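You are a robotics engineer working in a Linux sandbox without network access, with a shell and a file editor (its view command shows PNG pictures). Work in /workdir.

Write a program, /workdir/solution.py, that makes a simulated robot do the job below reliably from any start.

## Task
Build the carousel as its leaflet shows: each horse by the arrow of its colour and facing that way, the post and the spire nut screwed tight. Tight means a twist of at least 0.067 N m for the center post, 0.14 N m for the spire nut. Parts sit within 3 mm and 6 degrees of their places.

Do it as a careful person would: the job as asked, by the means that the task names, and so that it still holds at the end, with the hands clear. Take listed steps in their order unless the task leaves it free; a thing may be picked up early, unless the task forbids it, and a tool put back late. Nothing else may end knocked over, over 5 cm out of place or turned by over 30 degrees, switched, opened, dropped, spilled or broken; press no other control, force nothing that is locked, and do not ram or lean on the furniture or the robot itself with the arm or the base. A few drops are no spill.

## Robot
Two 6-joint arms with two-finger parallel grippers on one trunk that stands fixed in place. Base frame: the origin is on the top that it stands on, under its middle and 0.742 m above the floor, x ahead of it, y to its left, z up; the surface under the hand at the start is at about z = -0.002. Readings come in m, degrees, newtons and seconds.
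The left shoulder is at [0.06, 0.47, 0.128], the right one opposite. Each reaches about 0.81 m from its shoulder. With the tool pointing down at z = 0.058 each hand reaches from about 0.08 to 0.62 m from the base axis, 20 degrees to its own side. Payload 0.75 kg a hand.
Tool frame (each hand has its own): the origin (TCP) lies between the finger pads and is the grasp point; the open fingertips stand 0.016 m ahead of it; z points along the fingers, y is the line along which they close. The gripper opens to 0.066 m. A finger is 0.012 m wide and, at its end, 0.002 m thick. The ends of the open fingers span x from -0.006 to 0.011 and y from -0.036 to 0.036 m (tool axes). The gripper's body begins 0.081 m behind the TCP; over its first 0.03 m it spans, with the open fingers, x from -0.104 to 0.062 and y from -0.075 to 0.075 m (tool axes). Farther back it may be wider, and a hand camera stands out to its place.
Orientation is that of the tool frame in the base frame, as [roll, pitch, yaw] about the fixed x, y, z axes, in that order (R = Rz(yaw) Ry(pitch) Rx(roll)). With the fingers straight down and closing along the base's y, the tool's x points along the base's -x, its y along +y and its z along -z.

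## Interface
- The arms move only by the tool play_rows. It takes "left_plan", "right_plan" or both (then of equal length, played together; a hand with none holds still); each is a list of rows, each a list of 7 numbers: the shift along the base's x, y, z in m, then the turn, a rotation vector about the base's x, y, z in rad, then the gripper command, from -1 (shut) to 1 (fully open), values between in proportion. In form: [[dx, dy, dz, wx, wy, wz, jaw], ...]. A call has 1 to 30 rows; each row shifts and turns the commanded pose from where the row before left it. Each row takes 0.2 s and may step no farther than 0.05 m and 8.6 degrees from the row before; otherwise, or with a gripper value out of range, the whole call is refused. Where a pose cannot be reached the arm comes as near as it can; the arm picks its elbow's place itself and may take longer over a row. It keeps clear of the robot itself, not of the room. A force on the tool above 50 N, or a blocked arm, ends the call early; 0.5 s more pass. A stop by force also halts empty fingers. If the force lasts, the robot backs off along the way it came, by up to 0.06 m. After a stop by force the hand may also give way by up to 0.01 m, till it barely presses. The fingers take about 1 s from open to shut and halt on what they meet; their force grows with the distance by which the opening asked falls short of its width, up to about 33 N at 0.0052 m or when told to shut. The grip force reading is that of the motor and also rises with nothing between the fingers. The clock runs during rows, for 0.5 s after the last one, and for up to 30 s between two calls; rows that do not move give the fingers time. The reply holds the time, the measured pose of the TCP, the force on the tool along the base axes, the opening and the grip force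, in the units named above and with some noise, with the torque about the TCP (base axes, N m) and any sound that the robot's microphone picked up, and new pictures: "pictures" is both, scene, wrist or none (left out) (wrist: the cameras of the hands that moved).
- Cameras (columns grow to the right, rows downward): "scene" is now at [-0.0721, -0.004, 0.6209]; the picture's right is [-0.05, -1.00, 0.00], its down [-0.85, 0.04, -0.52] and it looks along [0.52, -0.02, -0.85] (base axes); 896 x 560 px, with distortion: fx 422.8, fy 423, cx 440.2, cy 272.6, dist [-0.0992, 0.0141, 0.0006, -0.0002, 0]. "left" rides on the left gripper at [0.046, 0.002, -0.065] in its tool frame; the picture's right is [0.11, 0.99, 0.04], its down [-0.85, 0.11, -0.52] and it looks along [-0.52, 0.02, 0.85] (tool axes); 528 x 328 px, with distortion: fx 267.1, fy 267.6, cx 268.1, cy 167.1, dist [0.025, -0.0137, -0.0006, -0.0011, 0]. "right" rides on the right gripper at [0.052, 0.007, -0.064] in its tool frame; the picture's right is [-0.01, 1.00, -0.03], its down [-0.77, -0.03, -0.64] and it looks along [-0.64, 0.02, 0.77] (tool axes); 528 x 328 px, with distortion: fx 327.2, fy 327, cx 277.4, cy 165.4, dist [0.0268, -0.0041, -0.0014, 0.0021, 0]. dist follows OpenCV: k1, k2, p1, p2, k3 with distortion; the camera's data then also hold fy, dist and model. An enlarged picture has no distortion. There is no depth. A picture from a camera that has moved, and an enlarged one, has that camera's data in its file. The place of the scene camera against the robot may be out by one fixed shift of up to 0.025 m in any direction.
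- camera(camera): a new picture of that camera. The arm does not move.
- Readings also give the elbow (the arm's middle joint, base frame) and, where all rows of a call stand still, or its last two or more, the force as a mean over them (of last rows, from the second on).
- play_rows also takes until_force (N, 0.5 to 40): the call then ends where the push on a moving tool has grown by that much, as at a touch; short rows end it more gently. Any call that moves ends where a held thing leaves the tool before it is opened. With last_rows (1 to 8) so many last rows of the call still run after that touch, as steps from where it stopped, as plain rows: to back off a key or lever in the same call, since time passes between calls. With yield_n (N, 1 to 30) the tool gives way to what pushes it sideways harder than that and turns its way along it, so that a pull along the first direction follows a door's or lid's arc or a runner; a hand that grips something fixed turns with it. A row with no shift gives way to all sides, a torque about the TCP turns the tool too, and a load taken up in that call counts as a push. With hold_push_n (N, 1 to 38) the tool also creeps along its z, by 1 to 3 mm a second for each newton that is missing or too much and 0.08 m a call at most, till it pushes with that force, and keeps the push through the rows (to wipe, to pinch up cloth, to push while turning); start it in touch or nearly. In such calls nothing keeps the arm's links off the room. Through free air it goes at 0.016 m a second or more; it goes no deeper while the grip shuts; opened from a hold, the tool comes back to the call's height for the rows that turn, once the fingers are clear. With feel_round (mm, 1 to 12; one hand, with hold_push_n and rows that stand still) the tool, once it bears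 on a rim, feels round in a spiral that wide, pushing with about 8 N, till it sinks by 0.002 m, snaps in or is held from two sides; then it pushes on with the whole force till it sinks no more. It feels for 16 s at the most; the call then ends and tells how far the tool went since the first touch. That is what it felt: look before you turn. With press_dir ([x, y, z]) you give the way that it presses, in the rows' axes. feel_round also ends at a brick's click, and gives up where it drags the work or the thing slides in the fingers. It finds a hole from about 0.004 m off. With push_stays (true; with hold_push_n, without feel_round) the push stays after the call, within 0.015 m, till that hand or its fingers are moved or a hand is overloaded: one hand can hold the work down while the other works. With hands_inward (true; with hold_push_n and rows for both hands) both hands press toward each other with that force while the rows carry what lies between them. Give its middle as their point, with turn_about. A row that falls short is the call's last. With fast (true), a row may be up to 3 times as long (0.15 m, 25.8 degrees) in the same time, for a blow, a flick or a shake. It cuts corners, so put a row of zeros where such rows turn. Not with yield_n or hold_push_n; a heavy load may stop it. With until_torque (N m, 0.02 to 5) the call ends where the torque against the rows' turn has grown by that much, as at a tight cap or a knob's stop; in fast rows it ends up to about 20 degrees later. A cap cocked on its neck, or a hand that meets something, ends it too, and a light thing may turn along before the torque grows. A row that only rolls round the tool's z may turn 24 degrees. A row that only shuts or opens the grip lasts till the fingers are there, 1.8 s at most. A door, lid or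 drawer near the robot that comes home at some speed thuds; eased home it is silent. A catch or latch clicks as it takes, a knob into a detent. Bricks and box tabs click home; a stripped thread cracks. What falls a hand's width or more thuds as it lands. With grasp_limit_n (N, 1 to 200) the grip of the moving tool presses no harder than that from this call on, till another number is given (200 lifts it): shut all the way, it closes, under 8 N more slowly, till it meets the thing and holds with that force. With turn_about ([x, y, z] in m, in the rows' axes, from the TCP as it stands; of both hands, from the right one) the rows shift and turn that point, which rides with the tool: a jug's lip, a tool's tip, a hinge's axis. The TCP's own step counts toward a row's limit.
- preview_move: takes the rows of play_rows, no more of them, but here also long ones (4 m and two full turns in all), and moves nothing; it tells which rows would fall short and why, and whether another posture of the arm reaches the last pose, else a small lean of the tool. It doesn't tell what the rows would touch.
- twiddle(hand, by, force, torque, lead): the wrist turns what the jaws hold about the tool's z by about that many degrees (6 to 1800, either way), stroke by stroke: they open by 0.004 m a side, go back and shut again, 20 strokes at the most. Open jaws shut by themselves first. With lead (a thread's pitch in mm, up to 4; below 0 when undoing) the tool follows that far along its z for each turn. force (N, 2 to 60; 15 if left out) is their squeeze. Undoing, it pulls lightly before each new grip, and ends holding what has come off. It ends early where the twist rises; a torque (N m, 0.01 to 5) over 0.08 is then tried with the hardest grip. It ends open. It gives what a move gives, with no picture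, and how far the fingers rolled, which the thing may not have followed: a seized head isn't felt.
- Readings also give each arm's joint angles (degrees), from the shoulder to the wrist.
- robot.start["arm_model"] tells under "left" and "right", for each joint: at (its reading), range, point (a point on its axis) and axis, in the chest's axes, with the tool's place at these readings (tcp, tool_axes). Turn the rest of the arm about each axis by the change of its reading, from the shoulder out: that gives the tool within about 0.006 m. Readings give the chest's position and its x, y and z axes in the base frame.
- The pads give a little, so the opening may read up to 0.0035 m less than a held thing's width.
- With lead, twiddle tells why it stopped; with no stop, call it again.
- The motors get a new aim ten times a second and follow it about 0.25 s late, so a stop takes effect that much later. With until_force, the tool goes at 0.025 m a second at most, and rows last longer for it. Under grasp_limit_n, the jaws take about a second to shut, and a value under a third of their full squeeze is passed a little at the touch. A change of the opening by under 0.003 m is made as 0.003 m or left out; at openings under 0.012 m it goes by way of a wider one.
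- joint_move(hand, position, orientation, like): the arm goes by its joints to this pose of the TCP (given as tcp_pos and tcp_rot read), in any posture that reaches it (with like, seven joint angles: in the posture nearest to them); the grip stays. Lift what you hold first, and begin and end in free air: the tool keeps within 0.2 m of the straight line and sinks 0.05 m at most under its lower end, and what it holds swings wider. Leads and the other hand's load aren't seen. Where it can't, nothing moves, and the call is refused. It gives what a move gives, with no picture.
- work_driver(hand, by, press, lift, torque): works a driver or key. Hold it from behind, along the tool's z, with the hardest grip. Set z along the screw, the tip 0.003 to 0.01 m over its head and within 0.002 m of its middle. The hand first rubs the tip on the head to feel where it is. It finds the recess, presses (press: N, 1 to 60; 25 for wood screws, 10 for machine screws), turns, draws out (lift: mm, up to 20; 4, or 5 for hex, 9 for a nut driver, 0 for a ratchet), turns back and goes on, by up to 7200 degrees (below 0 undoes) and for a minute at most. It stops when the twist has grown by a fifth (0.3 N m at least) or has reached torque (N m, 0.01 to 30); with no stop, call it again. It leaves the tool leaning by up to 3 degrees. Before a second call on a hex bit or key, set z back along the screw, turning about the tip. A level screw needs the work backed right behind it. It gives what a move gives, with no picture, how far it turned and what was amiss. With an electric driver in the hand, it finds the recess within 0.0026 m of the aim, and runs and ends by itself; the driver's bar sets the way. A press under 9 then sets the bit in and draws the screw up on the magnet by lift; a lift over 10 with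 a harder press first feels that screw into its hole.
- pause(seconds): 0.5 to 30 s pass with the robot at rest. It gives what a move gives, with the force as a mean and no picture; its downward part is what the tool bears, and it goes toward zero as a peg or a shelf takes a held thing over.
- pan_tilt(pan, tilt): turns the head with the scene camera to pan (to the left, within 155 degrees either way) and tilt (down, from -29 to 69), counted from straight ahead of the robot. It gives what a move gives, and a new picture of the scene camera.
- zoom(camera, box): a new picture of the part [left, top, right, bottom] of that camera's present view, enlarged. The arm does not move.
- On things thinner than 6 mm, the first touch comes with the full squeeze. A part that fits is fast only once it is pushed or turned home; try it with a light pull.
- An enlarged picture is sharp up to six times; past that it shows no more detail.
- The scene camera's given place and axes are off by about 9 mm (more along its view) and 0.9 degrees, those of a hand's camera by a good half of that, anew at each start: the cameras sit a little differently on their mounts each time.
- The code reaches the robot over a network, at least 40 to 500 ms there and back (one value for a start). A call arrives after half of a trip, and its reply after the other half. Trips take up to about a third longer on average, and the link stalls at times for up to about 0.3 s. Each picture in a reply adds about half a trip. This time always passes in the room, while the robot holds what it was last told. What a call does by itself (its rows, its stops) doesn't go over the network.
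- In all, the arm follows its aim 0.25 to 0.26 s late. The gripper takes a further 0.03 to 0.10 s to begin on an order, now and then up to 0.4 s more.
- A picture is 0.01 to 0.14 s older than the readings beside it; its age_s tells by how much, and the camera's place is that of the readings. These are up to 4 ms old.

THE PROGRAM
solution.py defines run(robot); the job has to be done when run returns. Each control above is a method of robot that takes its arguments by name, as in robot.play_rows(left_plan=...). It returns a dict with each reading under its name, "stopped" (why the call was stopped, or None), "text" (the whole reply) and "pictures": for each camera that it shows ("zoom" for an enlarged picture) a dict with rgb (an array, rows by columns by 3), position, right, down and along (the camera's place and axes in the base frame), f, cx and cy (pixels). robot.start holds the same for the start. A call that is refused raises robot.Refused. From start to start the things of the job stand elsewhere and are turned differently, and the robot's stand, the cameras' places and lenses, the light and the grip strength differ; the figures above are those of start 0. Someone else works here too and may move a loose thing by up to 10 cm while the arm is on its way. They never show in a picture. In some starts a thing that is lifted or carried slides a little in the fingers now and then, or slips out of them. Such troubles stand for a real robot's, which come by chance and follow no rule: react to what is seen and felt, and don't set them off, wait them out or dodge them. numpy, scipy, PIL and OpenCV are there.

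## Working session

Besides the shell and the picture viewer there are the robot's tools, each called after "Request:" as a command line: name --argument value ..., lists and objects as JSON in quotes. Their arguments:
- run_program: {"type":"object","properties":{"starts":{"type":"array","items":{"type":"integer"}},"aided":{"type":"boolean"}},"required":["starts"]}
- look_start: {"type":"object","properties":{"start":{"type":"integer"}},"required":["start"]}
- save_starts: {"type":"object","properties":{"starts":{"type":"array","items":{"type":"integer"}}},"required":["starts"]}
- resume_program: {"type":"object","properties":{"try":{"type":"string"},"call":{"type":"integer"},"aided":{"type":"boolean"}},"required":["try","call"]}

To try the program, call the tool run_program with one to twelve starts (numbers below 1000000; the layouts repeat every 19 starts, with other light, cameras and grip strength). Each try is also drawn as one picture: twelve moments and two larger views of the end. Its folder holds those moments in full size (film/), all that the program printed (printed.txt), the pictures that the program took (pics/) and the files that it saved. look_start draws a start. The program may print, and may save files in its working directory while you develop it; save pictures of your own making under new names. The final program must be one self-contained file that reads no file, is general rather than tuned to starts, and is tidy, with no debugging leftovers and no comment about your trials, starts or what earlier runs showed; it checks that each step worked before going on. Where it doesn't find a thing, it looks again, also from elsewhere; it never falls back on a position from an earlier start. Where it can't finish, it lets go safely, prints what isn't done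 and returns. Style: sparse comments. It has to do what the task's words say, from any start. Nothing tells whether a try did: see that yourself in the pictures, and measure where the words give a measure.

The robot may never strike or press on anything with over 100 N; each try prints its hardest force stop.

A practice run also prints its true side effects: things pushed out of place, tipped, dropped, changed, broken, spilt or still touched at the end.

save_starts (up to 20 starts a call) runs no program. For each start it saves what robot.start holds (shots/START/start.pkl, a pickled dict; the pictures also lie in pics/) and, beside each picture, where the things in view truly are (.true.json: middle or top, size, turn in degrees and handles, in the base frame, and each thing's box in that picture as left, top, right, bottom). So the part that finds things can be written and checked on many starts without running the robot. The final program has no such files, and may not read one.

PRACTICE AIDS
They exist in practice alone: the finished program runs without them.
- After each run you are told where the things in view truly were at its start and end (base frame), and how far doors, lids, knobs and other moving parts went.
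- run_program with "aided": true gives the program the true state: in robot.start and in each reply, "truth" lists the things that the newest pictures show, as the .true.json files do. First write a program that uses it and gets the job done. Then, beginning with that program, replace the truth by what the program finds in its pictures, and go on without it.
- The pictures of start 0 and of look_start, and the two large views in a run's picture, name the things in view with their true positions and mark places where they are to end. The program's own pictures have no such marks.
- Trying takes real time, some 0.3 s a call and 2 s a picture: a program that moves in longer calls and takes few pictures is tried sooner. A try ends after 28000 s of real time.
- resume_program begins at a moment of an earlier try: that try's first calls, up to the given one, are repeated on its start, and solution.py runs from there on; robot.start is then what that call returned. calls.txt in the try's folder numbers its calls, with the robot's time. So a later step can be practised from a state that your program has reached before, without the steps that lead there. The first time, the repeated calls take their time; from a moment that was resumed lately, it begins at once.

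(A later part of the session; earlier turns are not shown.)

```bash
cd /workdir && ls && wc -l src/*
```

```text
cal0.pkl
cal16.pkl
cal5.pkl
cals.pkl
dev.py
e.py
e_cal.py
e_drop.py
e_full.py
e_lib.py
fv.py
lf.py
lf2.py
lg.py
mk.sh
mont.py
pics
pl.sh
runs
shots
solution.py
src
src33
src34
src35
src37
start0
sub.py
sug.py
t.py
t1.py
t2.py
t3.py
tw.py
undef.py
v
wire.py
   190 src/a_geom.py
   116 src/b_view.py
   118 src/c_shape.py
   174 src/e_fit.py
   186 src/f_arm.py
   162 src/g_room.py
   160 src/h_kit.py
   168 src/i_bench.py
   112 src/j_calib.py
   319 src/k_survey.py
   124 src/l_plan.py
   379 src/m_work.py
   110 src/x_dev.py
  2318 total
```

```bash
cd /workdir && cat src/m_work.py
```

```text
# ---------------------------------------------------------------- taking, placing and screwing

class Watch:
    """Cameras trained on a place. Each is tied to the place's marks, so that they all agree there."""

    def __init__(self, bench, place, part):
        self.bench, self.place, self.part = bench, place, part
        self.on_rod = len(place.marked) > 1
        self.cameras, self.ties = [bench.scene], {}

    @property
    def mouth(self):
        return self.place.T[:3, 3] + self.place.free * Z

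    def post(self, arm, poses):
        """Bring the other hand's camera to where it sees the place from the side, while an arm works in some poses."""
        bench, other, path = self.bench, arm.other, arm.path(poses)
        solids = [s for q in path for s in bench.limbs(arm, q)]
        if arm.load:
            solids += self.part.solids(shifted(poses[-1] @ self.part.local, .03 * Z))
        points = self.mouth + np.outer([-.004 if self.on_rod else -.009, 0, .012], Z)
        eye = (poses[-1] @ arm.mount if bench.masks(arm, path[-1], points) > .5 else bench.scene.T)[:3, 3]
        first = unit((eye - self.mouth) * [1, 1, 0])
        if other.opening < Arm.OPEN:
            bench.park(other)
            other.grip(Arm.OPEN)
        q = bench.vantage(other, points, (8, 16, 26) if self.on_rod else (22, 32, 44), (.2, .24, .29, .36),
                          lambda way: 1.5 * abs(way @ first), [self.part] + self.place.marked, solids)
        if q is not None:
            bench.travel(other, q)
            self.cameras = [bench.scene, other.camera]
        self.views(self.cameras, self.mouth)

    def views(self, cameras, points):
        points = np.vstack([self.mouth + .035 * np.array([X, -X, Y, -Y, -Z]), points])
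        holder, views = self.place.holder, [camera.shot(points, .006) for camera in cameras]
        for view in views:
            told, *tie = self.ties.get(view.camera, [0])
            if np.allclose(told, view.T, atol=2e-4):
                view.T, view.slack = tie
            else:
                view.loosen(.8 * MM if view.camera.arm else 3 * MM)
        if holder:
            belief = holder.belief(1.5 * MM, .01 * MM, 1e-4, 1e-4 if self.on_rod else .03)
            fit = agree(self.place.marks, holder.T, views, belief, self.bench.screen(self.place.marked))
            trace("  marks", fit, mmdeg(offset(holder.T, fit.T))[[0, 1, 5]], *fit.shifts * 1000)
            if fit.share < .4 and fit.count >= 40:
                raise Mishap(f"the {holder.name} isn't where it was")
            holder.T = fit.T
            for view, shift, slack, share in zip(views, fit.shifts, fit.slacks, fit.shares):
                if share > .38:
                    view.T, view.slack = shifted(view.T, -shift), slack
                    self.ties[view.camera] = view.camera.T, view.T, view.loosen(.12 * MM).slack
        return views

    def gauge(self, *more, doubt=3 * MM):
        """Measure the part, with more cameras if given. Returns its shift beside its place, and its height above."""
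        part, slid = self.part, None
        views = self.views(self.cameras + list(more), part.points())
        if part.carrier in self.bench.arms:
            tool = part.carrier.T @ pose(p=part.carrier.grasp.pinch)
            slid = [turned(part.T, a * DEG * tool[:3, 1], tool[:3, 3]) for a in range(-24, 25, 3)]
        belief, screen = part.belief(doubt, doubt, 12 * doubt, 16 * doubt), self.bench.screen([part])
        fit = agree(part.kind.shape, part.T, views, belief, screen, 1 if doubt > 3 * MM else .48, slid)
        trace("  gauge", fit, mmdeg(offset(part.T, fit.T)), "at", mmdeg(offset(self.place.T, fit.T))[:3], "tilt %.1f" % (tilt_of(fit.T) / DEG))
        if fit.share < .42 or fit.support < 25:
            raise Mishap(f"the {part.name} isn't where it should be")
        part.T = fit.T
        miss = part.T[:3, 3] - self.place.T[:3, 3]
        return miss * [1, 1, 0], miss[2]


def locate(bench, arm, part):
    """Measure a part from the hand that is about to take it."""
    views = [arm.camera.shot(part.points(), .02).loosen(0), bench.scene.shot(part.points(), .02).loosen(3 * MM)]
    fit = agree(part.kind.shape, part.T, views, part.belief(6 * MM, 1.5 * MM, .02, .1), bench.screen([part]), 1)
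    trace("  locate", fit, mmdeg(offset(part.T, fit.T)), fit.shifts[1] * 1000)
    if fit.shares[0] < .45 or fit.support < 30:
        part.lose()
        raise Mishap(f"the {part.name} isn't where it was")
    part.T = fit.T


def check_grip(arm, part):
    if not part.kind.fills(arm.gap):
        arm.grip(part.kind.opening)
        raise Mishap(f"the fingers missed the {part.name}")


def take(bench, arm, part, grasp):
    arm.grip(part.kind.opening)
    bench.travel(arm, arm.path([part.T @ grasp.T @ grasp.back])[0])
    locate(bench, arm, part)
    T, arm.grasp = part.T @ grasp.T, grasp
    arm.glide(T @ pose(p=-.02 * Z))
    arm.settle(T @ pose(p=-.02 * Z), grasp.pinch, 1.5 * MM, 2.5 * MM)
    arm.glide(T, 3 * MM)
    arm.settle(T, grasp.pinch, .8 * MM, 1.2 * MM)
    arm.grip(0)
    trace("  gap %.1f" % (arm.gap * 1000), mmdeg(offset(T, arm.T)))
    check_grip(arm, part)
    lift, arm.load = part.sunk + .015, part
    part.pass_to(arm, part.sunk)
    arm.glide(shifted(arm.T, lift * Z), 2.5 * MM, free=False)
    part.sunk = 0.


def release(arm, place):
    part, arm.load = arm.load, None
    part.pass_to(place.holder, place.free)
    arm.grip(part.kind.opening)
    arm.glide(arm.T @ arm.grasp.back, 4 * MM)
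    arm.grasp = None


def put(bench, arm, place, turn):
    """Bring a held part to a place. It is dipped in, and lifted and aimed anew while it lands on the rim."""
    part = arm.load
    watch = Watch(bench, place, part)

    def tool(height, aside=0):
        return shifted(place.T @ pose(rz(turn)) @ inv(part.local), height * Z + aside)

    if place.holder:
        watch.post(arm, [tool(0), tool(place.free + .014)])
    bench.travel(arm, arm.path([tool(place.free + .014)])[0], .02)
    if place.holder and bench.parked(arm.other):
        watch.post(arm, [tool(0), tool(place.free + .014)])
    aside, above = watch.gauge(arm.camera, doubt=4 * MM)
    if norm(aside) > 3 * MM:
        arm.glide(tool(max(above, place.free + .008)), 3 * MM)
    drifts = [0 * Z]
    for attempt in range(12 * bool(place.holder)):
        part.sunk = place.free - place.entry + 6 * MM
        guess = .7 * MM * heading(2.4 * attempt) * (attempt > 4) - np.mean(drifts, 0)
        if norm(aside) > .5 * MM or attempt % 2 == 0:
            arm.glide(tool(place.entry + 3.5 * MM, guess), 3 * MM, free=above > place.free + 5 * MM)
            arm.settle(tool(place.entry + 3.5 * MM, guess), part.local[:3, 3], .6 * MM, 2 * MM)
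        arm.glide(tool(max(place.entry - 6 * MM, -2.5 * MM), guess), 2 * MM, free=False)
        aside, above = watch.gauge(arm.camera)
        if above < max(place.entry - 2.5 * MM, .7 * place.entry) and norm(aside) < 3 * MM:
            break
        drifts.append(np.clip(aside - guess, -2.5 * MM, 2.5 * MM))
    else:
        if place.holder:
            raise Mishap(f"the {part.name} doesn't go in")
    for push in (1.5 * MM, 4 * MM, 7 * MM):
        part.sunk = place.free
        arm.glide(tool(-push), 2.5 * MM, free=False)
        if not place.holder or watch.gauge()[1] < (2 * MM if watch.on_rod else MM):
            break
    release(arm, place)
    if place.holder:
        watch.gauge(arm.camera, doubt=MM)


class Screwing:
    """Turns a part down its thread, stroke by stroke.

    It is tight when it takes well over the torque, turns the pressed base along, or stays put under the hardest grip."""

    def __init__(self, bench, part, pitch, torque):
        self.bench, self.part, self.pitch, self.torque = bench, part, pitch, torque
        self.arm, self.lean, self.roll, self.first, self.last = Planner(bench, part).strokes()
        self.grasp = Grasp(part.kind, self.first, self.lean, self.roll)
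        self.middle = self.axis = part.T[:3, 3]
        self.azimuth, self.laps, self.heights, self.felt = self.first, 0., [], [0]
        self.twists = {stop: [] for stop in between(self.first, self.last, int((self.first - self.last) / (12 * DEG)))}

    def tool(self, azimuth, leading=False):
        """A leading hand draws the carousel a little way back to where it stood at first."""
        crept = leading * np.clip(self.axis - self.middle, -2 * MM, 2 * MM) * [1, 1, 0]
        axis = self.axis - crept * (self.first - azimuth) / (self.first - self.last)
        return pose(p=axis) @ Grasp(self.part.kind, azimuth, self.lean, self.roll).T

    def arc(self, to, step, leading=False):
        start, self.azimuth = self.azimuth, to
        return [self.tool(azimuth, leading) for azimuth in between(start, to, int(abs(to - start) / step) + 1)]

    def turn(self, to, force):
        """The press holds the base, but takes from the grip of slipping pads, so it eases as they slide down."""
        arm, pinch = self.arm, self.grasp.pinch
        sunk = (apply(self.tool(to), pinch) - apply(arm.T, pinch))[2]
        self.laps += (self.azimuth - to) / (2 * np.pi)
        poses = [shifted(T, -sunk * Z) for T in self.arc(to, 6.5 * DEG, True)]
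        twist = arm.press(pinch, np.interp(sunk, [3 * MM, 7 * MM], [force, 1]), poses)
        trace("  turn", (apply(arm.T, pinch) - apply(self.tool(to, True), pinch)) * 1000, "tw %.2f" % twist, "gap %.1f" % (arm.gap * 1000))
        check_grip(arm, self.part)
        return twist

    def tighten(self):
        """A stroke in short steps, cut short if the part rolls toward the pads' edge. Returns whether it is plainly tight."""
        self.bench.track_base(-45, 15)
        self.felt = [0]
        for stop, twists in self.twists.items():
            twists.append(self.turn(stop, 5))
            idle = np.median(twists[:3]) if len(twists) > 2 else .04  # the hand feels some twist on a loose part, too
            self.felt.append((twists[-1] - idle) / np.cos(self.lean))
            trace("  excess %.2f" % self.felt[-1])
            if min(twists[-1], self.felt[-1]) > self.torque + .13 or self.bench.track_base(-20, 0) < -6 * DEG:
                return True
            trace("  off", ((apply(self.arm.T, self.grasp.pinch) - self.part.T[:3, 3]) * [1, 1, 0]) @ self.arm.T[:3, :3] * 1000)
            if norm((apply(self.arm.T, self.grasp.pinch) - self.part.T[:3, 3])[:2]) > 3.2 * MM:
                break
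        return False

    def stalled(self):
        """Whether the part has hardly sunk in a whole turn, or in a stroke in which the hand felt the torque."""
        (*before, (laps, height)) = self.heights
        span = .15 if sorted(self.felt)[-2:][0] > self.torque + .035 else 1
        sinking = [(then - height) / (laps - at) for at, then in before if laps - at >= span]
        return bool(sinking) and sinking[-1] < .4 * self.pitch

    def run(self):
        bench, part, arm, grasp = self.bench, self.part, self.arm, self.grasp
        watch = Watch(bench, bench.home(part), part)
        watch.post(arm, [self.tool(azimuth) for azimuth in np.linspace(self.last, self.first, 4)])
        arm.grip(part.kind.opening)
        bench.travel(arm, arm.path([self.tool(self.first) @ grasp.back])[0])
        self.heights.append((0, height := watch.gauge(arm.camera)[1]))
        arm.grasp, self.axis = grasp, part.T[:3, 3]
        arm.glide(self.tool(self.first), 4 * MM)
        while not self.stalled():
            arm.settle(self.tool(self.first), grasp.pinch, MM, 1.5 * MM)
            arm.grip(0)
            check_grip(arm, part)
            if height > 2.2 * MM:
                self.turn(self.last, 1)
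            tight = height <= 2.2 * MM and self.tighten()
            arm.grip(part.kind.opening)
            if tight:
                break
            self.axis = part.T[:3, 3]
            arm.follow(arm.path(self.arc(self.first, 8 * DEG)))
            self.heights.append((self.laps, height := watch.gauge(doubt=MM)[1]))
            self.axis = part.T[:3, 3]
        arm.glide(arm.T @ grasp.back, 4 * MM)
        arm.grasp = None
        trace("screwed", np.array(self.heights[-6:])[:, 1] * 1000)
        if height > 2.5 * MM:
            raise Mishap(f"the {part.name} doesn't run down its thread")


# ---------------------------------------------------------------- the job

STEPS = ["post", *HORSES, *STACK]
THREADS = {"post": (4.4, 1.25 * MM, .067), "nut": (7.1, MM, .14)}  # where it starts, its pitch and the torque


class Job:
    def __init__(self, robot):
        self.bench = Bench(robot)
        self.survey = Survey(self.bench)
        self.troubles = Mishap, robot.Refused
        self.base, self.parts = self.bench.things["base"], [self.bench.things[name] for name in STEPS]
        self.tight = set()

    def retry(self, step, *args, tries=6):
        for attempt in range(tries):
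            self.bench.failures = attempt
            try:
                if attempt:
                    self.back_off()
                return step(*args)
            except self.troubles as trouble:
                trace("MISHAP", trouble)
                checkpoint(self, "m%d" % CALLS[0], False)
                if attempt == tries - 1:
                    raise
                print(f"Trying again: {trouble}.")

    def back_off(self):
        """Draw the hands out of the work, and note a part that has left the fingers."""
        for arm in self.bench.arms:
            arm.grip(arm.opening)
            part = arm.load
            if part and arm.gap < part.kind.width * Shape.mm / 3:
                part.lose()
                arm.load = None
                arm.grip(part.kind.opening)
            if arm.grasp:
                T = shifted(arm.T, (part.sunk + .012) * Z) if arm.load else arm.T @ arm.grasp.back
                if arm.solve(T, 0) is not None:
                    arm.glide(T, 3 * MM, free=False)
            if arm.load:
                part.sunk = 0.
            else:
                arm.grasp = None

    def prepare(self):
        bench = self.bench
        for arm in bench.arms:
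            bench.park(arm)
        self.survey.first()
        rough, calibration = self.base.T, Calibration(bench)
        for arm in bench.arms:
            calibration.run(arm)
            bench.park(arm)
        places = linear_sum_assignment(calibration.colours.T)[1]
        bench.arrows = dict(zip(COLOURS, (places - places[0]) % 6))
        self.base.T = self.base.T @ pose(rz(places[0] * 60 * DEG))
        self.survey.register(rough)

    def start(self, part):
        """Where a part is let go: at home, or at the start of its thread."""
        return self.bench.home(part, THREADS.get(part.name, [0])[0])

    def carry(self, part, leg):
        if not leg:
            raise Mishap(f"no hand can bring the {part.name} to its place")
        arm, grasp, turn, place = leg
        if not arm.load:
            take(self.bench, arm, part, grasp)
        part.headed = [self.start(part)]
        put(self.bench, arm, place, turn)

    def set_aside(self, part):
        """If it can be done now, move a part that would be hard to get at beside the finished carousel."""
        bench = self.bench
        self.survey.refresh([self.base], [part])
        goal, later = self.start(part), Planner(bench, part, self.parts[:self.parts.index(part)])
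        leg = part.found and Planner(bench, part).way(goal, later)
        if leg and leg[-1] is not goal:
            self.carry(part, leg)

    def install(self, part):
        bench = self.bench
        start, *thread = THREADS.get(part.name, [0])
        for _ in range(4):
            self.survey.refresh([self.base, part], [self.base, part.carrier, part])
            if not bench.home(part).holds(part, (start + 2.5) * MM):
                self.carry(part, Planner(bench, part).way(self.start(part)))
            if bench.home(part).holds(part, (start + 2.5) * MM):
                if thread:
                    Screwing(bench, part, *thread).run()
                    self.tight.add(part)
                return
        raise Mishap(f"the {part.name} doesn't sit right")

    def undone(self):
        return [p for p in self.parts if not self.bench.home(p).holds(p) or (p.name in THREADS and p not in self.tight)]

    def build(self):
        self.retry(self.prepare, tries=3)
        checkpoint(self, "cal")
        self.survey.refresh([]); compare(self.bench)
        self.go_on()

    def go_on(self):
        for _ in range(2 * len(STEPS)):
            if not self.undone():
                self.survey.refresh([self.base], self.parts + [self.base])
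                if not self.undone():
                    return
            part = self.undone()[0]
            for small in self.parts[-2:] if part.name in ("post", HORSES[0], "disc") else ():
                self.retry(self.set_aside, small)
            self.retry(self.install, part)
            checkpoint(self, part.name.split()[0])

    def clear_hands(self):
        """Set down what a hand still holds, and draw both back."""
        self.back_off()
        for arm in self.bench.arms:
            if arm.load:
                self.carry(arm.load, Planner(self.bench, arm.load).refuge())
        for arm in self.bench.arms:
            self.bench.park(arm)

    def attempt(self, *steps):
        for step in steps:
            try:
                step()
            except self.troubles as trouble:
                print(f"Giving up: {trouble}.")
        undone = ", ".join(part.name for part in self.undone())
        print(f"Not done: {undone}." if undone else "The carousel is built.")
```

```bash
cd /workdir && cat src/h_kit.py src/i_bench.py
```

```text
# ---------------------------------------------------------------- the kit

COLOURS = ["black", "pink", "green", "white", "blue", "yellow"]
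HORSES = [colour + " horse" for colour in ("green", "pink", "black", "yellow", "blue", "white")]
THINGS = ["base", "disc", "canopy", "rack", *HORSES, "holder", "post", "drum", "collar", "nut"]
ARROW = [(60, -16), (66, -16), (66, 4), (70, 4), (63, 18), (56, 4), (60, 4)]
SLOT = [(49.65, -5.3), (54.2, -5.3), (54.2, 5.3), (49.65, 5.3)]
MARKS = [placed(Outline(c, 2.5), pose(rz(i * 60 * DEG))) for i in range(6) for c in (ARROW, SLOT)]
PLATFORM = Shape(Lathe([(75.35, -11), (75.35, 0), (0, 0)]), *MARKS)
ARROWS = Shape(*MARKS)
PLINTH = Lathe([(0, -59), (78, -59), (78, -16), (0, -16)], 8., (), rough=1.5)
POST = Shape(Lathe([(0, 0), (8.1, 0), (8.1, 30), (8.1, 102), (6.3, 104), (3, 104), (3, 161), (2.8, 161.1), (2.8, 171),
                    (2, 172.3), (0, 172.3)], 1.5, (1, 5, 9)))
DRUM = Shape(Lathe([(0, 0), (8.8, 0), (19.4, 0), (19.4, 103), (8.8, 103), (0, 103)],
                   lines=[(19.5, z) for z in (5.2, 11.2, 91.8, 97.8)], rough=.2))
DISC = Shape(Lathe([(0, 0), (77.4, 0), (77.4, 16.1), (11.2, 16.1), (11.2, 33.8), (3.6, 33.8), (0, 33.8)], 1.5, rough=.2))
CANOPY = Shape(Lathe([(0, 0), (72.3, 0), (12, 31.9), (12, 44), (3.6, 44), (0, 44)], 1.5, rough=.2))
COLLAR = Shape(Lathe([(0, 0), (4.5, 0), (13.7, 0), (14.2, 1.2), (14.2, 11.1), (13.7, 12.3), (4.5, 12.3), (0, 12.3)],
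                     1.2, (1, 2, 5, 6), rough=.2))
NUT = Shape(Lathe([(0, 0), (3.4, 0), (11.7, 0), (11.7, 11.4), (6.4, 15), (9.7, 21), (9.5, 23.6), (3.8, 29), (1, 37.3),
                   (0, 37.3)], 1., (1, 2, 3, 6), rough=.25))
HORSE = Shape(
    Block((-4.9, -1.9, -10), (4.9, 1.9, 1), 1.), Block((-7.9, -4.9, 0), (7.9, 4.9, 3), 1.),
    Lathe([(0, 3), (2, 3), (2, 39), (2, 52), (2, 86.8), (0, 86.8)], 1.5, ()),
    limb((-6, 45.4), (4.6, 45.2), (6.8, 6.8), rings=(1, 2), rough=.4),
    limb((-6, 45.5), (-17.7, 46.3), (6.1, 5.2, 3.8, 1.5)), limb((4.6, 45.3), (15.3, 45.5), (6.1, 5.9, 4.8, 1.8)),
    limb((10.5, 48.5), (16.5, 63), (4.3, 2.6)), limb((18.3, 62.3), (24.8, 55.5), (2.6, 1.8)),
    limb((6, 50.7), (15, 65.7), (.5, 1.7, 1.7, .8)), limb((-16, 48.7), (-21, 48.8), (1.3, 1.4)),
    limb((-21.3, 49), (-23.2, 35.5), (1.3, 1.8, .7)),
    *[limb(a, b, radii, y) for y in (-3.8, 3.8) for a, b, radii in (
        ((10, 42.5), (18.5, 39), (2.6, 2)), ((18, 39), (16.4, 28.8), (1.6, 1.1)),
        ((-11.5, 43.5), (-13, 34.5), (2.8, 2)), ((-13, 34.5), (-19 - y / 2, 25), (1.6, 1.1)))])
COAT = np.array([(x, y, 46) for x in (-15, -12, -9, 8, 11, 14) for y in (-3.5, 0, 3.5)] + [(14, 0, 53), (21, 0, 59)])
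TIP = Lathe([(0, 135), (3, 135), (3, 161), (2.8, 161.1), (2.8, 171), (2, 172.3), (0, 172.3)], .6, (5,))
RACK = Shape(Block((-138.5, -30.8, 0), (138.5, 30.8, 18.3), 4., .5))
HOLDER = Shape(Block((-30.7, -30.7, 0), (30.7, 30.7, 30.8), 2., .5))
SLANT = pose(ry(29 * DEG))
LEAFLET = Shape(placed(Block((0, -212, 0), (2, 212, 300)), SLANT))


class Kind:
    """A kind of thing. It can rest on the table in some poses, and looks the same after a share of a turn, or any (0).

    A part is gripped across a width, with the fingertips at a height and a way past its axis."""

    def __init__(self, shape, hull, tints, symmetry=0., rests=(pose(),), grip=(0, 0, 0), weight=.1):
        self.shape, self.hull, self.tints, self.rests, self.weight = shape, hull, tints.split(), rests, weight
        self.symmetry, self.is_round = symmetry, not symmetry
        self.width, self.tips, self.past = grip
        self.top = max(T[2, 3] + half[2] for T, half, _ in hull)

    @property
    def opening(self):
        return self.width * Shape.mm + 12 * MM

    def fills(self, gap):
        return abs(gap + MM - self.width * Shape.mm) < 2 * MM + .07 * gap


def lying(turn, height):
    return pose(rot(turn * DEG), height * Z)


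KINDS = {
    "base": Kind(PLATFORM, [can(81, -59, -11), can(76, -11, 0), can(4, 0, 12),
                            rod(70 * heading(-30 * DEG) - 30 * Z, 98 * heading(-30 * DEG) - 30 * Z, 16)],
                 "wood red", 1 / 6, [pose(p=59 * Z)]),
    "leaflet": Kind(LEAFLET, stood([box((0, -225, 0), (54, 225, 300)), box((-10, -240, 40), (54, 240, 330))], SLANT, 1),
                    "cream", 1),
    "rack": Kind(RACK, [box((-139, -31, 0), (139, 31, 18.3))], "wood", 1 / 2),
    "holder": Kind(HOLDER, [box((-31, -31, 0), (31, 31, 31))], "wood", 1 / 4),
    "post": Kind(POST, [can(8.2, 0, 104), can(3.2, 104, 173)], "brass", 0, [pose(), lying(90 * Y, 8.1)], (16.2, 87, 10), 1.5),
    "horse": Kind(HORSE, [box((-25, -7, 24), (21, 7, 53)), box((10, -4, 53), (27, 4, 67)), can(2.2, 3, 87),
                          box((-8, -5, -10), (8, 5, 3))], "brass red", 1, [lying(88 * X, 5), lying(-88 * X, 5)], (4, 70, 9)),
    "drum": Kind(DRUM, [can(19.6, 0, 103)], "cream brass", 0, [pose(), lying(90 * Y, 19.4)], (38.8, 86, 9), .5),
    "disc": Kind(DISC, [can(77.5, 0, 16), can(11.3, 16, 34)], "cream", grip=(22.4, 19.5, 9), weight=.8),
    "canopy": Kind(CANOPY, [can(72.5 - 7.5 * i, max(4 * i - 3, 0), 4 * i + 1) for i in range(8)] + [can(12, 29, 44)],
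                   "red pink cream", grip=(23.5, 33.5, 6), weight=.5),
    "collar": Kind(COLLAR, [can(14.3, 0, 12.3)], "teal", 0, [pose(), lying(90 * Y, 14.2)], (28, 2.5, 5)),
    "nut": Kind(NUT, [can(11.8, 0, 12), can(9.7, 12, 27), can(3, 27, 37.3)], "brass", 0, [lying(99 * Y, 11.7), pose()],
                (23.2, 2.5, 5), .3)}


class Grasp:
    """A tool pose T in the frame of a part, whose axis crosses the tool's at the pinch. Going back clears the part."""

    def __init__(self, kind, azimuth, lean, roll):
        steep = lean < 55 * DEG
        past = kind.past if steep else min(kind.past, 3.5 + kind.width / 8)
        rise = max(past * np.cos(lean), past * np.sin(lean) / 3) + 6 * np.sin(lean)
        self.pinch = (16 - past) * MM * Z
        self.T = leaning((kind.tips * Shape.mm + rise * MM) * Z, azimuth, lean, roll) @ pose(p=-self.pinch)
        self.back = pose(p=-np.clip(steep * (kind.top - kind.tips) * Shape.mm / np.cos(lean) + .02, .045, .12) * Z)


class Thing:
    """Something on the table. Its pose follows the hand or the other thing that carries it."""

    def __init__(self, name):
        self.name, self.kind = name, KINDS[name.split()[-1]]
        self.carrier, self.local = None, np.eye(4)
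        self.found, self.sought, self.last = False, False, None
        self.sunk = 0.  # how far it must be lifted to come free
        self.headed = []  # where it may have ended up after it was taken

    @property
    def T(self):
        return self.carrier.T @ self.local if self.carrier else self.local

    @T.setter
    def T(self, T):
        self.local = inv(self.carrier.T) @ T if self.carrier else T

    def pass_to(self, carrier, sunk=0.):
        T = self.T
        self.carrier, self.sunk = carrier, sunk
        self.T = T

    def lose(self):
        self.pass_to(None)
        self.found, self.sought, self.last = False, False, self.T[:3, 3]

    def solids(self, T=None):
        return stood(self.kind.hull, self.T if T is None else T, Shape.mm)

    def belief(self, shift, lift, tilt, yaw):
        """How firmly its pose is known. A round thing's turn about its own axis stays as it is."""
        H = stiffness([shift, shift, lift], [tilt, tilt, yaw])
        H[3:, 3:] += 1e8 * self.kind.is_round * np.outer(self.T[:3, 2], self.T[:3, 2])
        return H

    def points(self):
        """Points that span it."""
        return np.vstack([apply(A, np.vstack([np.diag(half), -np.diag(half)])) for A, half, _ in self.solids()])


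class Place:
    """Where a part rests on a holder, or on the table. The part comes free that many millimetres higher up.

    Its fit gets close at the height of entry. The marks are a shape, in the holder's frame, that shows the place."""

    def __init__(self, holder, local, free=0, entry=None, marks=None, marked=()):
        self.holder, self.local = holder, local
        self.free, self.entry = free * Shape.mm, (free if entry is None else entry) * Shape.mm
        self.marks, self.marked = marks or holder and holder.kind.shape, [holder, *marked]

    @property
    def T(self):
        return self.holder.T @ pose(self.local[:3, :3], self.local[:3, 3] * Shape.mm) if self.holder else self.local

    def holds(self, part, slack=2.5 * MM):
        miss = offset(self.T, part.T)
        turn = norm(swing(self.T[:3, 2], part.T[:3, 2]) if part.kind.is_round else miss[3:])
        return part.carrier is self.holder and norm(miss[:2]) < 2.5 * MM and abs(miss[2]) < slack and turn < 5 * DEG


STACK = {"drum": 0, "disc": 91.4, "canopy": 108.2, "collar": 152.3, "nut": 164.3}
ROD_TOP = 172.3


# ---------------------------------------------------------------- the robot among the things

def aimed(eye, at, roll=0):
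    """The pose of a camera that looks at a point."""
    along = unit(at - eye)
    right = unit(np.cross(along, Z))
    return pose(np.column_stack([right, np.cross(along, right), along]) @ rz(roll), eye)


def leaning(p, azimuth, lean, roll=0):
    """A tool pose with the wrist leaning toward an azimuth. Without roll, the camera is on that side too."""
    return pose(rz(azimuth) @ ry(np.pi + lean) @ rz(np.pi + roll), p)


class Bench:
    def __init__(self, robot):
        self.robot = robot
        self.arms = [Arm(robot, side) for side in ("left", "right")]
        for arm, other in zip(self.arms, self.arms[::-1]):
            arm.camera, arm.other = Camera(robot, arm.side, arm), other
        self.scene = Camera(robot, "scene")
        self.things = {name: Thing(name) for name in THINGS}
        self.leaflet = Thing("leaflet")
        self.arrows = dict(zip(COLOURS, range(6)))
        self.table, self.outline, self.fences = -.004, None, []
        self.calibrated = False
        self.failures, self.random = 0, np.random.default_rng(5)

    def whim(self, *size):
        """Random extra prices, so that a step that failed is tried in another way."""
        return .6 * self.failures * self.random.random(size)

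    def standing(self, without=()):
        return [t for t in [*self.things.values(), self.leaflet] if t.found and t not in without and t.carrier not in self.arms]

    def slot(self, index, turn=0):
        return Place(self.things["base"], pose(rz(index * 60 * DEG)) @ pose(rz(np.pi / 2 + turn), 51.93 * X), 10)

    def home(self, part, short=0):
        """A part's place on the carousel, or so many millimetres short of it."""
        base, post = self.things["base"], self.things["post"]
        if part is post:
            return Place(base, pose(p=short * Z), 12 - short)
        if part.name not in STACK:
            return self.slot(self.arrows[part.name.split()[0]])
        if part.name == "drum":
            return Place(base, pose(), ROD_TOP, 104, POST, [post])
        below, height = self.things[list(STACK)[list(STACK).index(part.name) - 1]], STACK[part.name] + short
        at = pose(p=[*below.local[:2, 3] / Shape.mm, STACK[below.name]])
        marks = Shape(TIP, *[placed(piece, at) for piece in below.kind.shape.pieces])
        return Place(base, pose(p=height * Z), ROD_TOP - height, None, marks, [post, below])

    def seats(self, part):
        """The free slots or holes that take a part."""
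        seats, rack, holder = [], self.things["rack"], self.things["holder"]
        if part.name == "post":
            seats = [Place(holder, pose(p=6 * Z), 25)]
        elif part.name.endswith("horse"):
            for i, turn in itertools.product(range(6), (0, np.pi)):
                seats += [Place(rack, pose(rz(np.pi / 2 + turn), (46.1 * (i - 2.5), 0, 18.3)), 10), self.slot(i, turn)]
        taken = [t.T[:3, 3] for t in self.standing() if t.kind is part.kind]
        return [s for s in seats if s.holder.found and all(norm(s.T[:3, 3] - p) > .012 for p in taken)]

    def inland(self, P):
        """How far points lie inside the table's outline."""
        inward = unit(np.roll(self.outline, -1, 0) - self.outline)[:, ::-1] * [-1, 1]
        return np.min(P[..., :2] @ inward.T - np.sum(self.outline * inward, 1), -1)

    def limbs(self, arm, q=None):
        elbow, wrist, T = arm.kin.chain(arm.q if q is None else q)
        y = arm.gap / 2 / MM
        fingers = [box((-x, min(s * y, s * (y + t)), low), (x, max(s * y, s * (y + t)), high)) for s in (-1, 1)
                   for x, t, low, high in ((9, 5, 6, 17), (13, 9, -6, 6), (20, 16, -28, -6), (30, 27, -81, -28))]
        body = [(A, half + 3, False) for A, half, _ in HAND]
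        return stood(body + fingers, T, MM) + [rod(arm.kin.shoulder, elbow, .05), rod(elbow, wrist, .045),
                                               rod(wrist - .04 * T[:3, 2], wrist + .04 * T[:3, 2], .04),
                                               rod(elbow - .05 * Z, elbow + .05 * Z, .05)]

    def clutter(self, without=()):
        return MAST + [s for t in self.standing(without) for s in t.solids()]

    def space(self, arm, without=(), alone=False, besides=()):
        solids = self.clutter(without) + HEAD + self.fences + pedestal(arm.other) + list(besides)
        if not alone:
            solids += self.limbs(arm.other) + (arm.other.load.solids() if arm.other.load else [])
        load = balls_of(arm.load.solids(inv(arm.T) @ arm.load.T)) if arm.load else None
        return Space(arm, Solids(solids, self.table + .09 * (not self.calibrated)), arm.gap, load)

    def travel(self, arm, q, margin=.025):
        """Go to some joint angles round everything, if need be after getting the other arm out of the way."""
        for part in (1, 1, .4):
            space = self.space(arm)
            if space.gap(q) >= min(margin * part, self.space(arm, alone=True).gap(q)):
                corners = space.route(arm.q, q, margin * part)
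                if corners:
                    return arm.sweep(corners)
            if norm(q - self.rest(arm)) > .1:
                self.park(arm.other)
        raise Mishap(f"the {arm.side} arm has no free way")

    def rest(self, arm):
        return arm.kin.ik(leaning(arm.kin.shoulder * [1, 1.05, 1] + [.23, 0, .2], np.pi, 20 * DEG))

    def parked(self, arm):
        return norm(arm.q - self.rest(arm)) < .15

    def park(self, arm):
        if not self.parked(arm):
            self.travel(arm, self.rest(arm))

    def masks(self, arm, q, P):
        """How much of some points an arm would hide from the head."""
        return Solids(self.limbs(arm, q)).block(P, self.scene.T[:3, 3]).mean()

    def screen(self, without=()):
        """A test for points that the arms or the things hide in a view."""
        solids = Solids(self.clutter(without) + [s for arm in self.arms for s in self.limbs(arm) + pedestal(arm)]
                        + [s for arm in self.arms if arm.load and arm.load not in without for s in arm.load.solids()])
        return lambda P, view: solids.block(P, view.eye)

    def arrow_costs(self, view, T):
        """How unlike each colour each arrow looks beside the wood, with the platform in pose T."""
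        tints, screen, costs = tints_of(view), self.screen([self.things["base"]]), np.zeros((6, 6))
        spots = np.array([[(x, y, 0) for y in np.arange(-13, 2, .5)] for x in (63, 69.5)]) * Shape.mm
        for i in range(6):
            P = apply(T @ pose(rz(i * 60 * DEG)), spots)
            P = P[:, ~screen(P[0], view) & ~screen(P[1], view) & view.inside(view.project(P)).all(0)]
            if P.shape[1] > 8:
                arrow, wood = np.median(view.sample(view.project(P), tints), 1)
                costs[i] = [np.log1p(unlikeness(arrow - wood + TINTS["wood"], colour)) for colour in COLOURS]
        return costs

    def track_base(self, low, high):
        """Follow the base, which may have crept and turned by between so many degrees. Returns the angle."""
        base = self.things["base"]
        T, belief, screen = base.T, base.belief(3 * MM, .01 * MM, 1e-4, .5), self.screen([base])
        view = self.scene.shot(T[:3, 3], .095)
        still, other = (seek(ARROWS, T, view, belief, 5 * MM, MM, spin(T, T[:3, 3], turns * DEG), screen, 2)
                        for turns in (np.arange(-2, 3), np.arange(low, high)))
        fit = other if other.share > still.share + .15 else still
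        trace("  spun", other, float(still.share), offset(T, fit.T)[5] / DEG)
        if fit.share > .55 and fit.support > 20:
            base.T = fit.T
        return offset(T, base.T)[5]

    def vantage(self, arm, points, rises, distances, cost=None, without=(), besides=()):
        """Joint angles from which the hand's camera sees the points, clear of everything and of some more solids."""
        points = np.reshape(points, (-1, 3))
        at, unmount, options = points.mean(0), inv(arm.mount), []
        for azimuth, (i, rise), (k, far), roll in itertools.product(
                np.arange(0, 360, 15) * DEG, enumerate(rises), enumerate(distances), np.arange(90, 271, 45) * DEG):
            way = heading(azimuth) * np.cos(rise * DEG) + Z * np.sin(rise * DEG)
            q = arm.solve(aimed(at + far * way, at, roll) @ unmount, 8 * DEG)
            if q is not None and abs(q[3]) < 100 * DEG:
                price = .3 * (i + k) + .2 * norm(q[[3, 5]]) + self.whim() + (cost(way) if cost else 0)
                options.append((price, q, at + far * way))
        space = self.space(arm, besides=besides)
        screens = Solids(self.clutter(without) + self.limbs(arm.other) + list(besides))
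        best = None
        for price, q, eye in sorted(options, key=lambda o: o[0]):
            if best and price > best[0]:
                break
            price += 4 * screens.block(points, eye).mean()
            if (not best or price < best[0]) and space.gap(q) > .025:
                best = price, q
```

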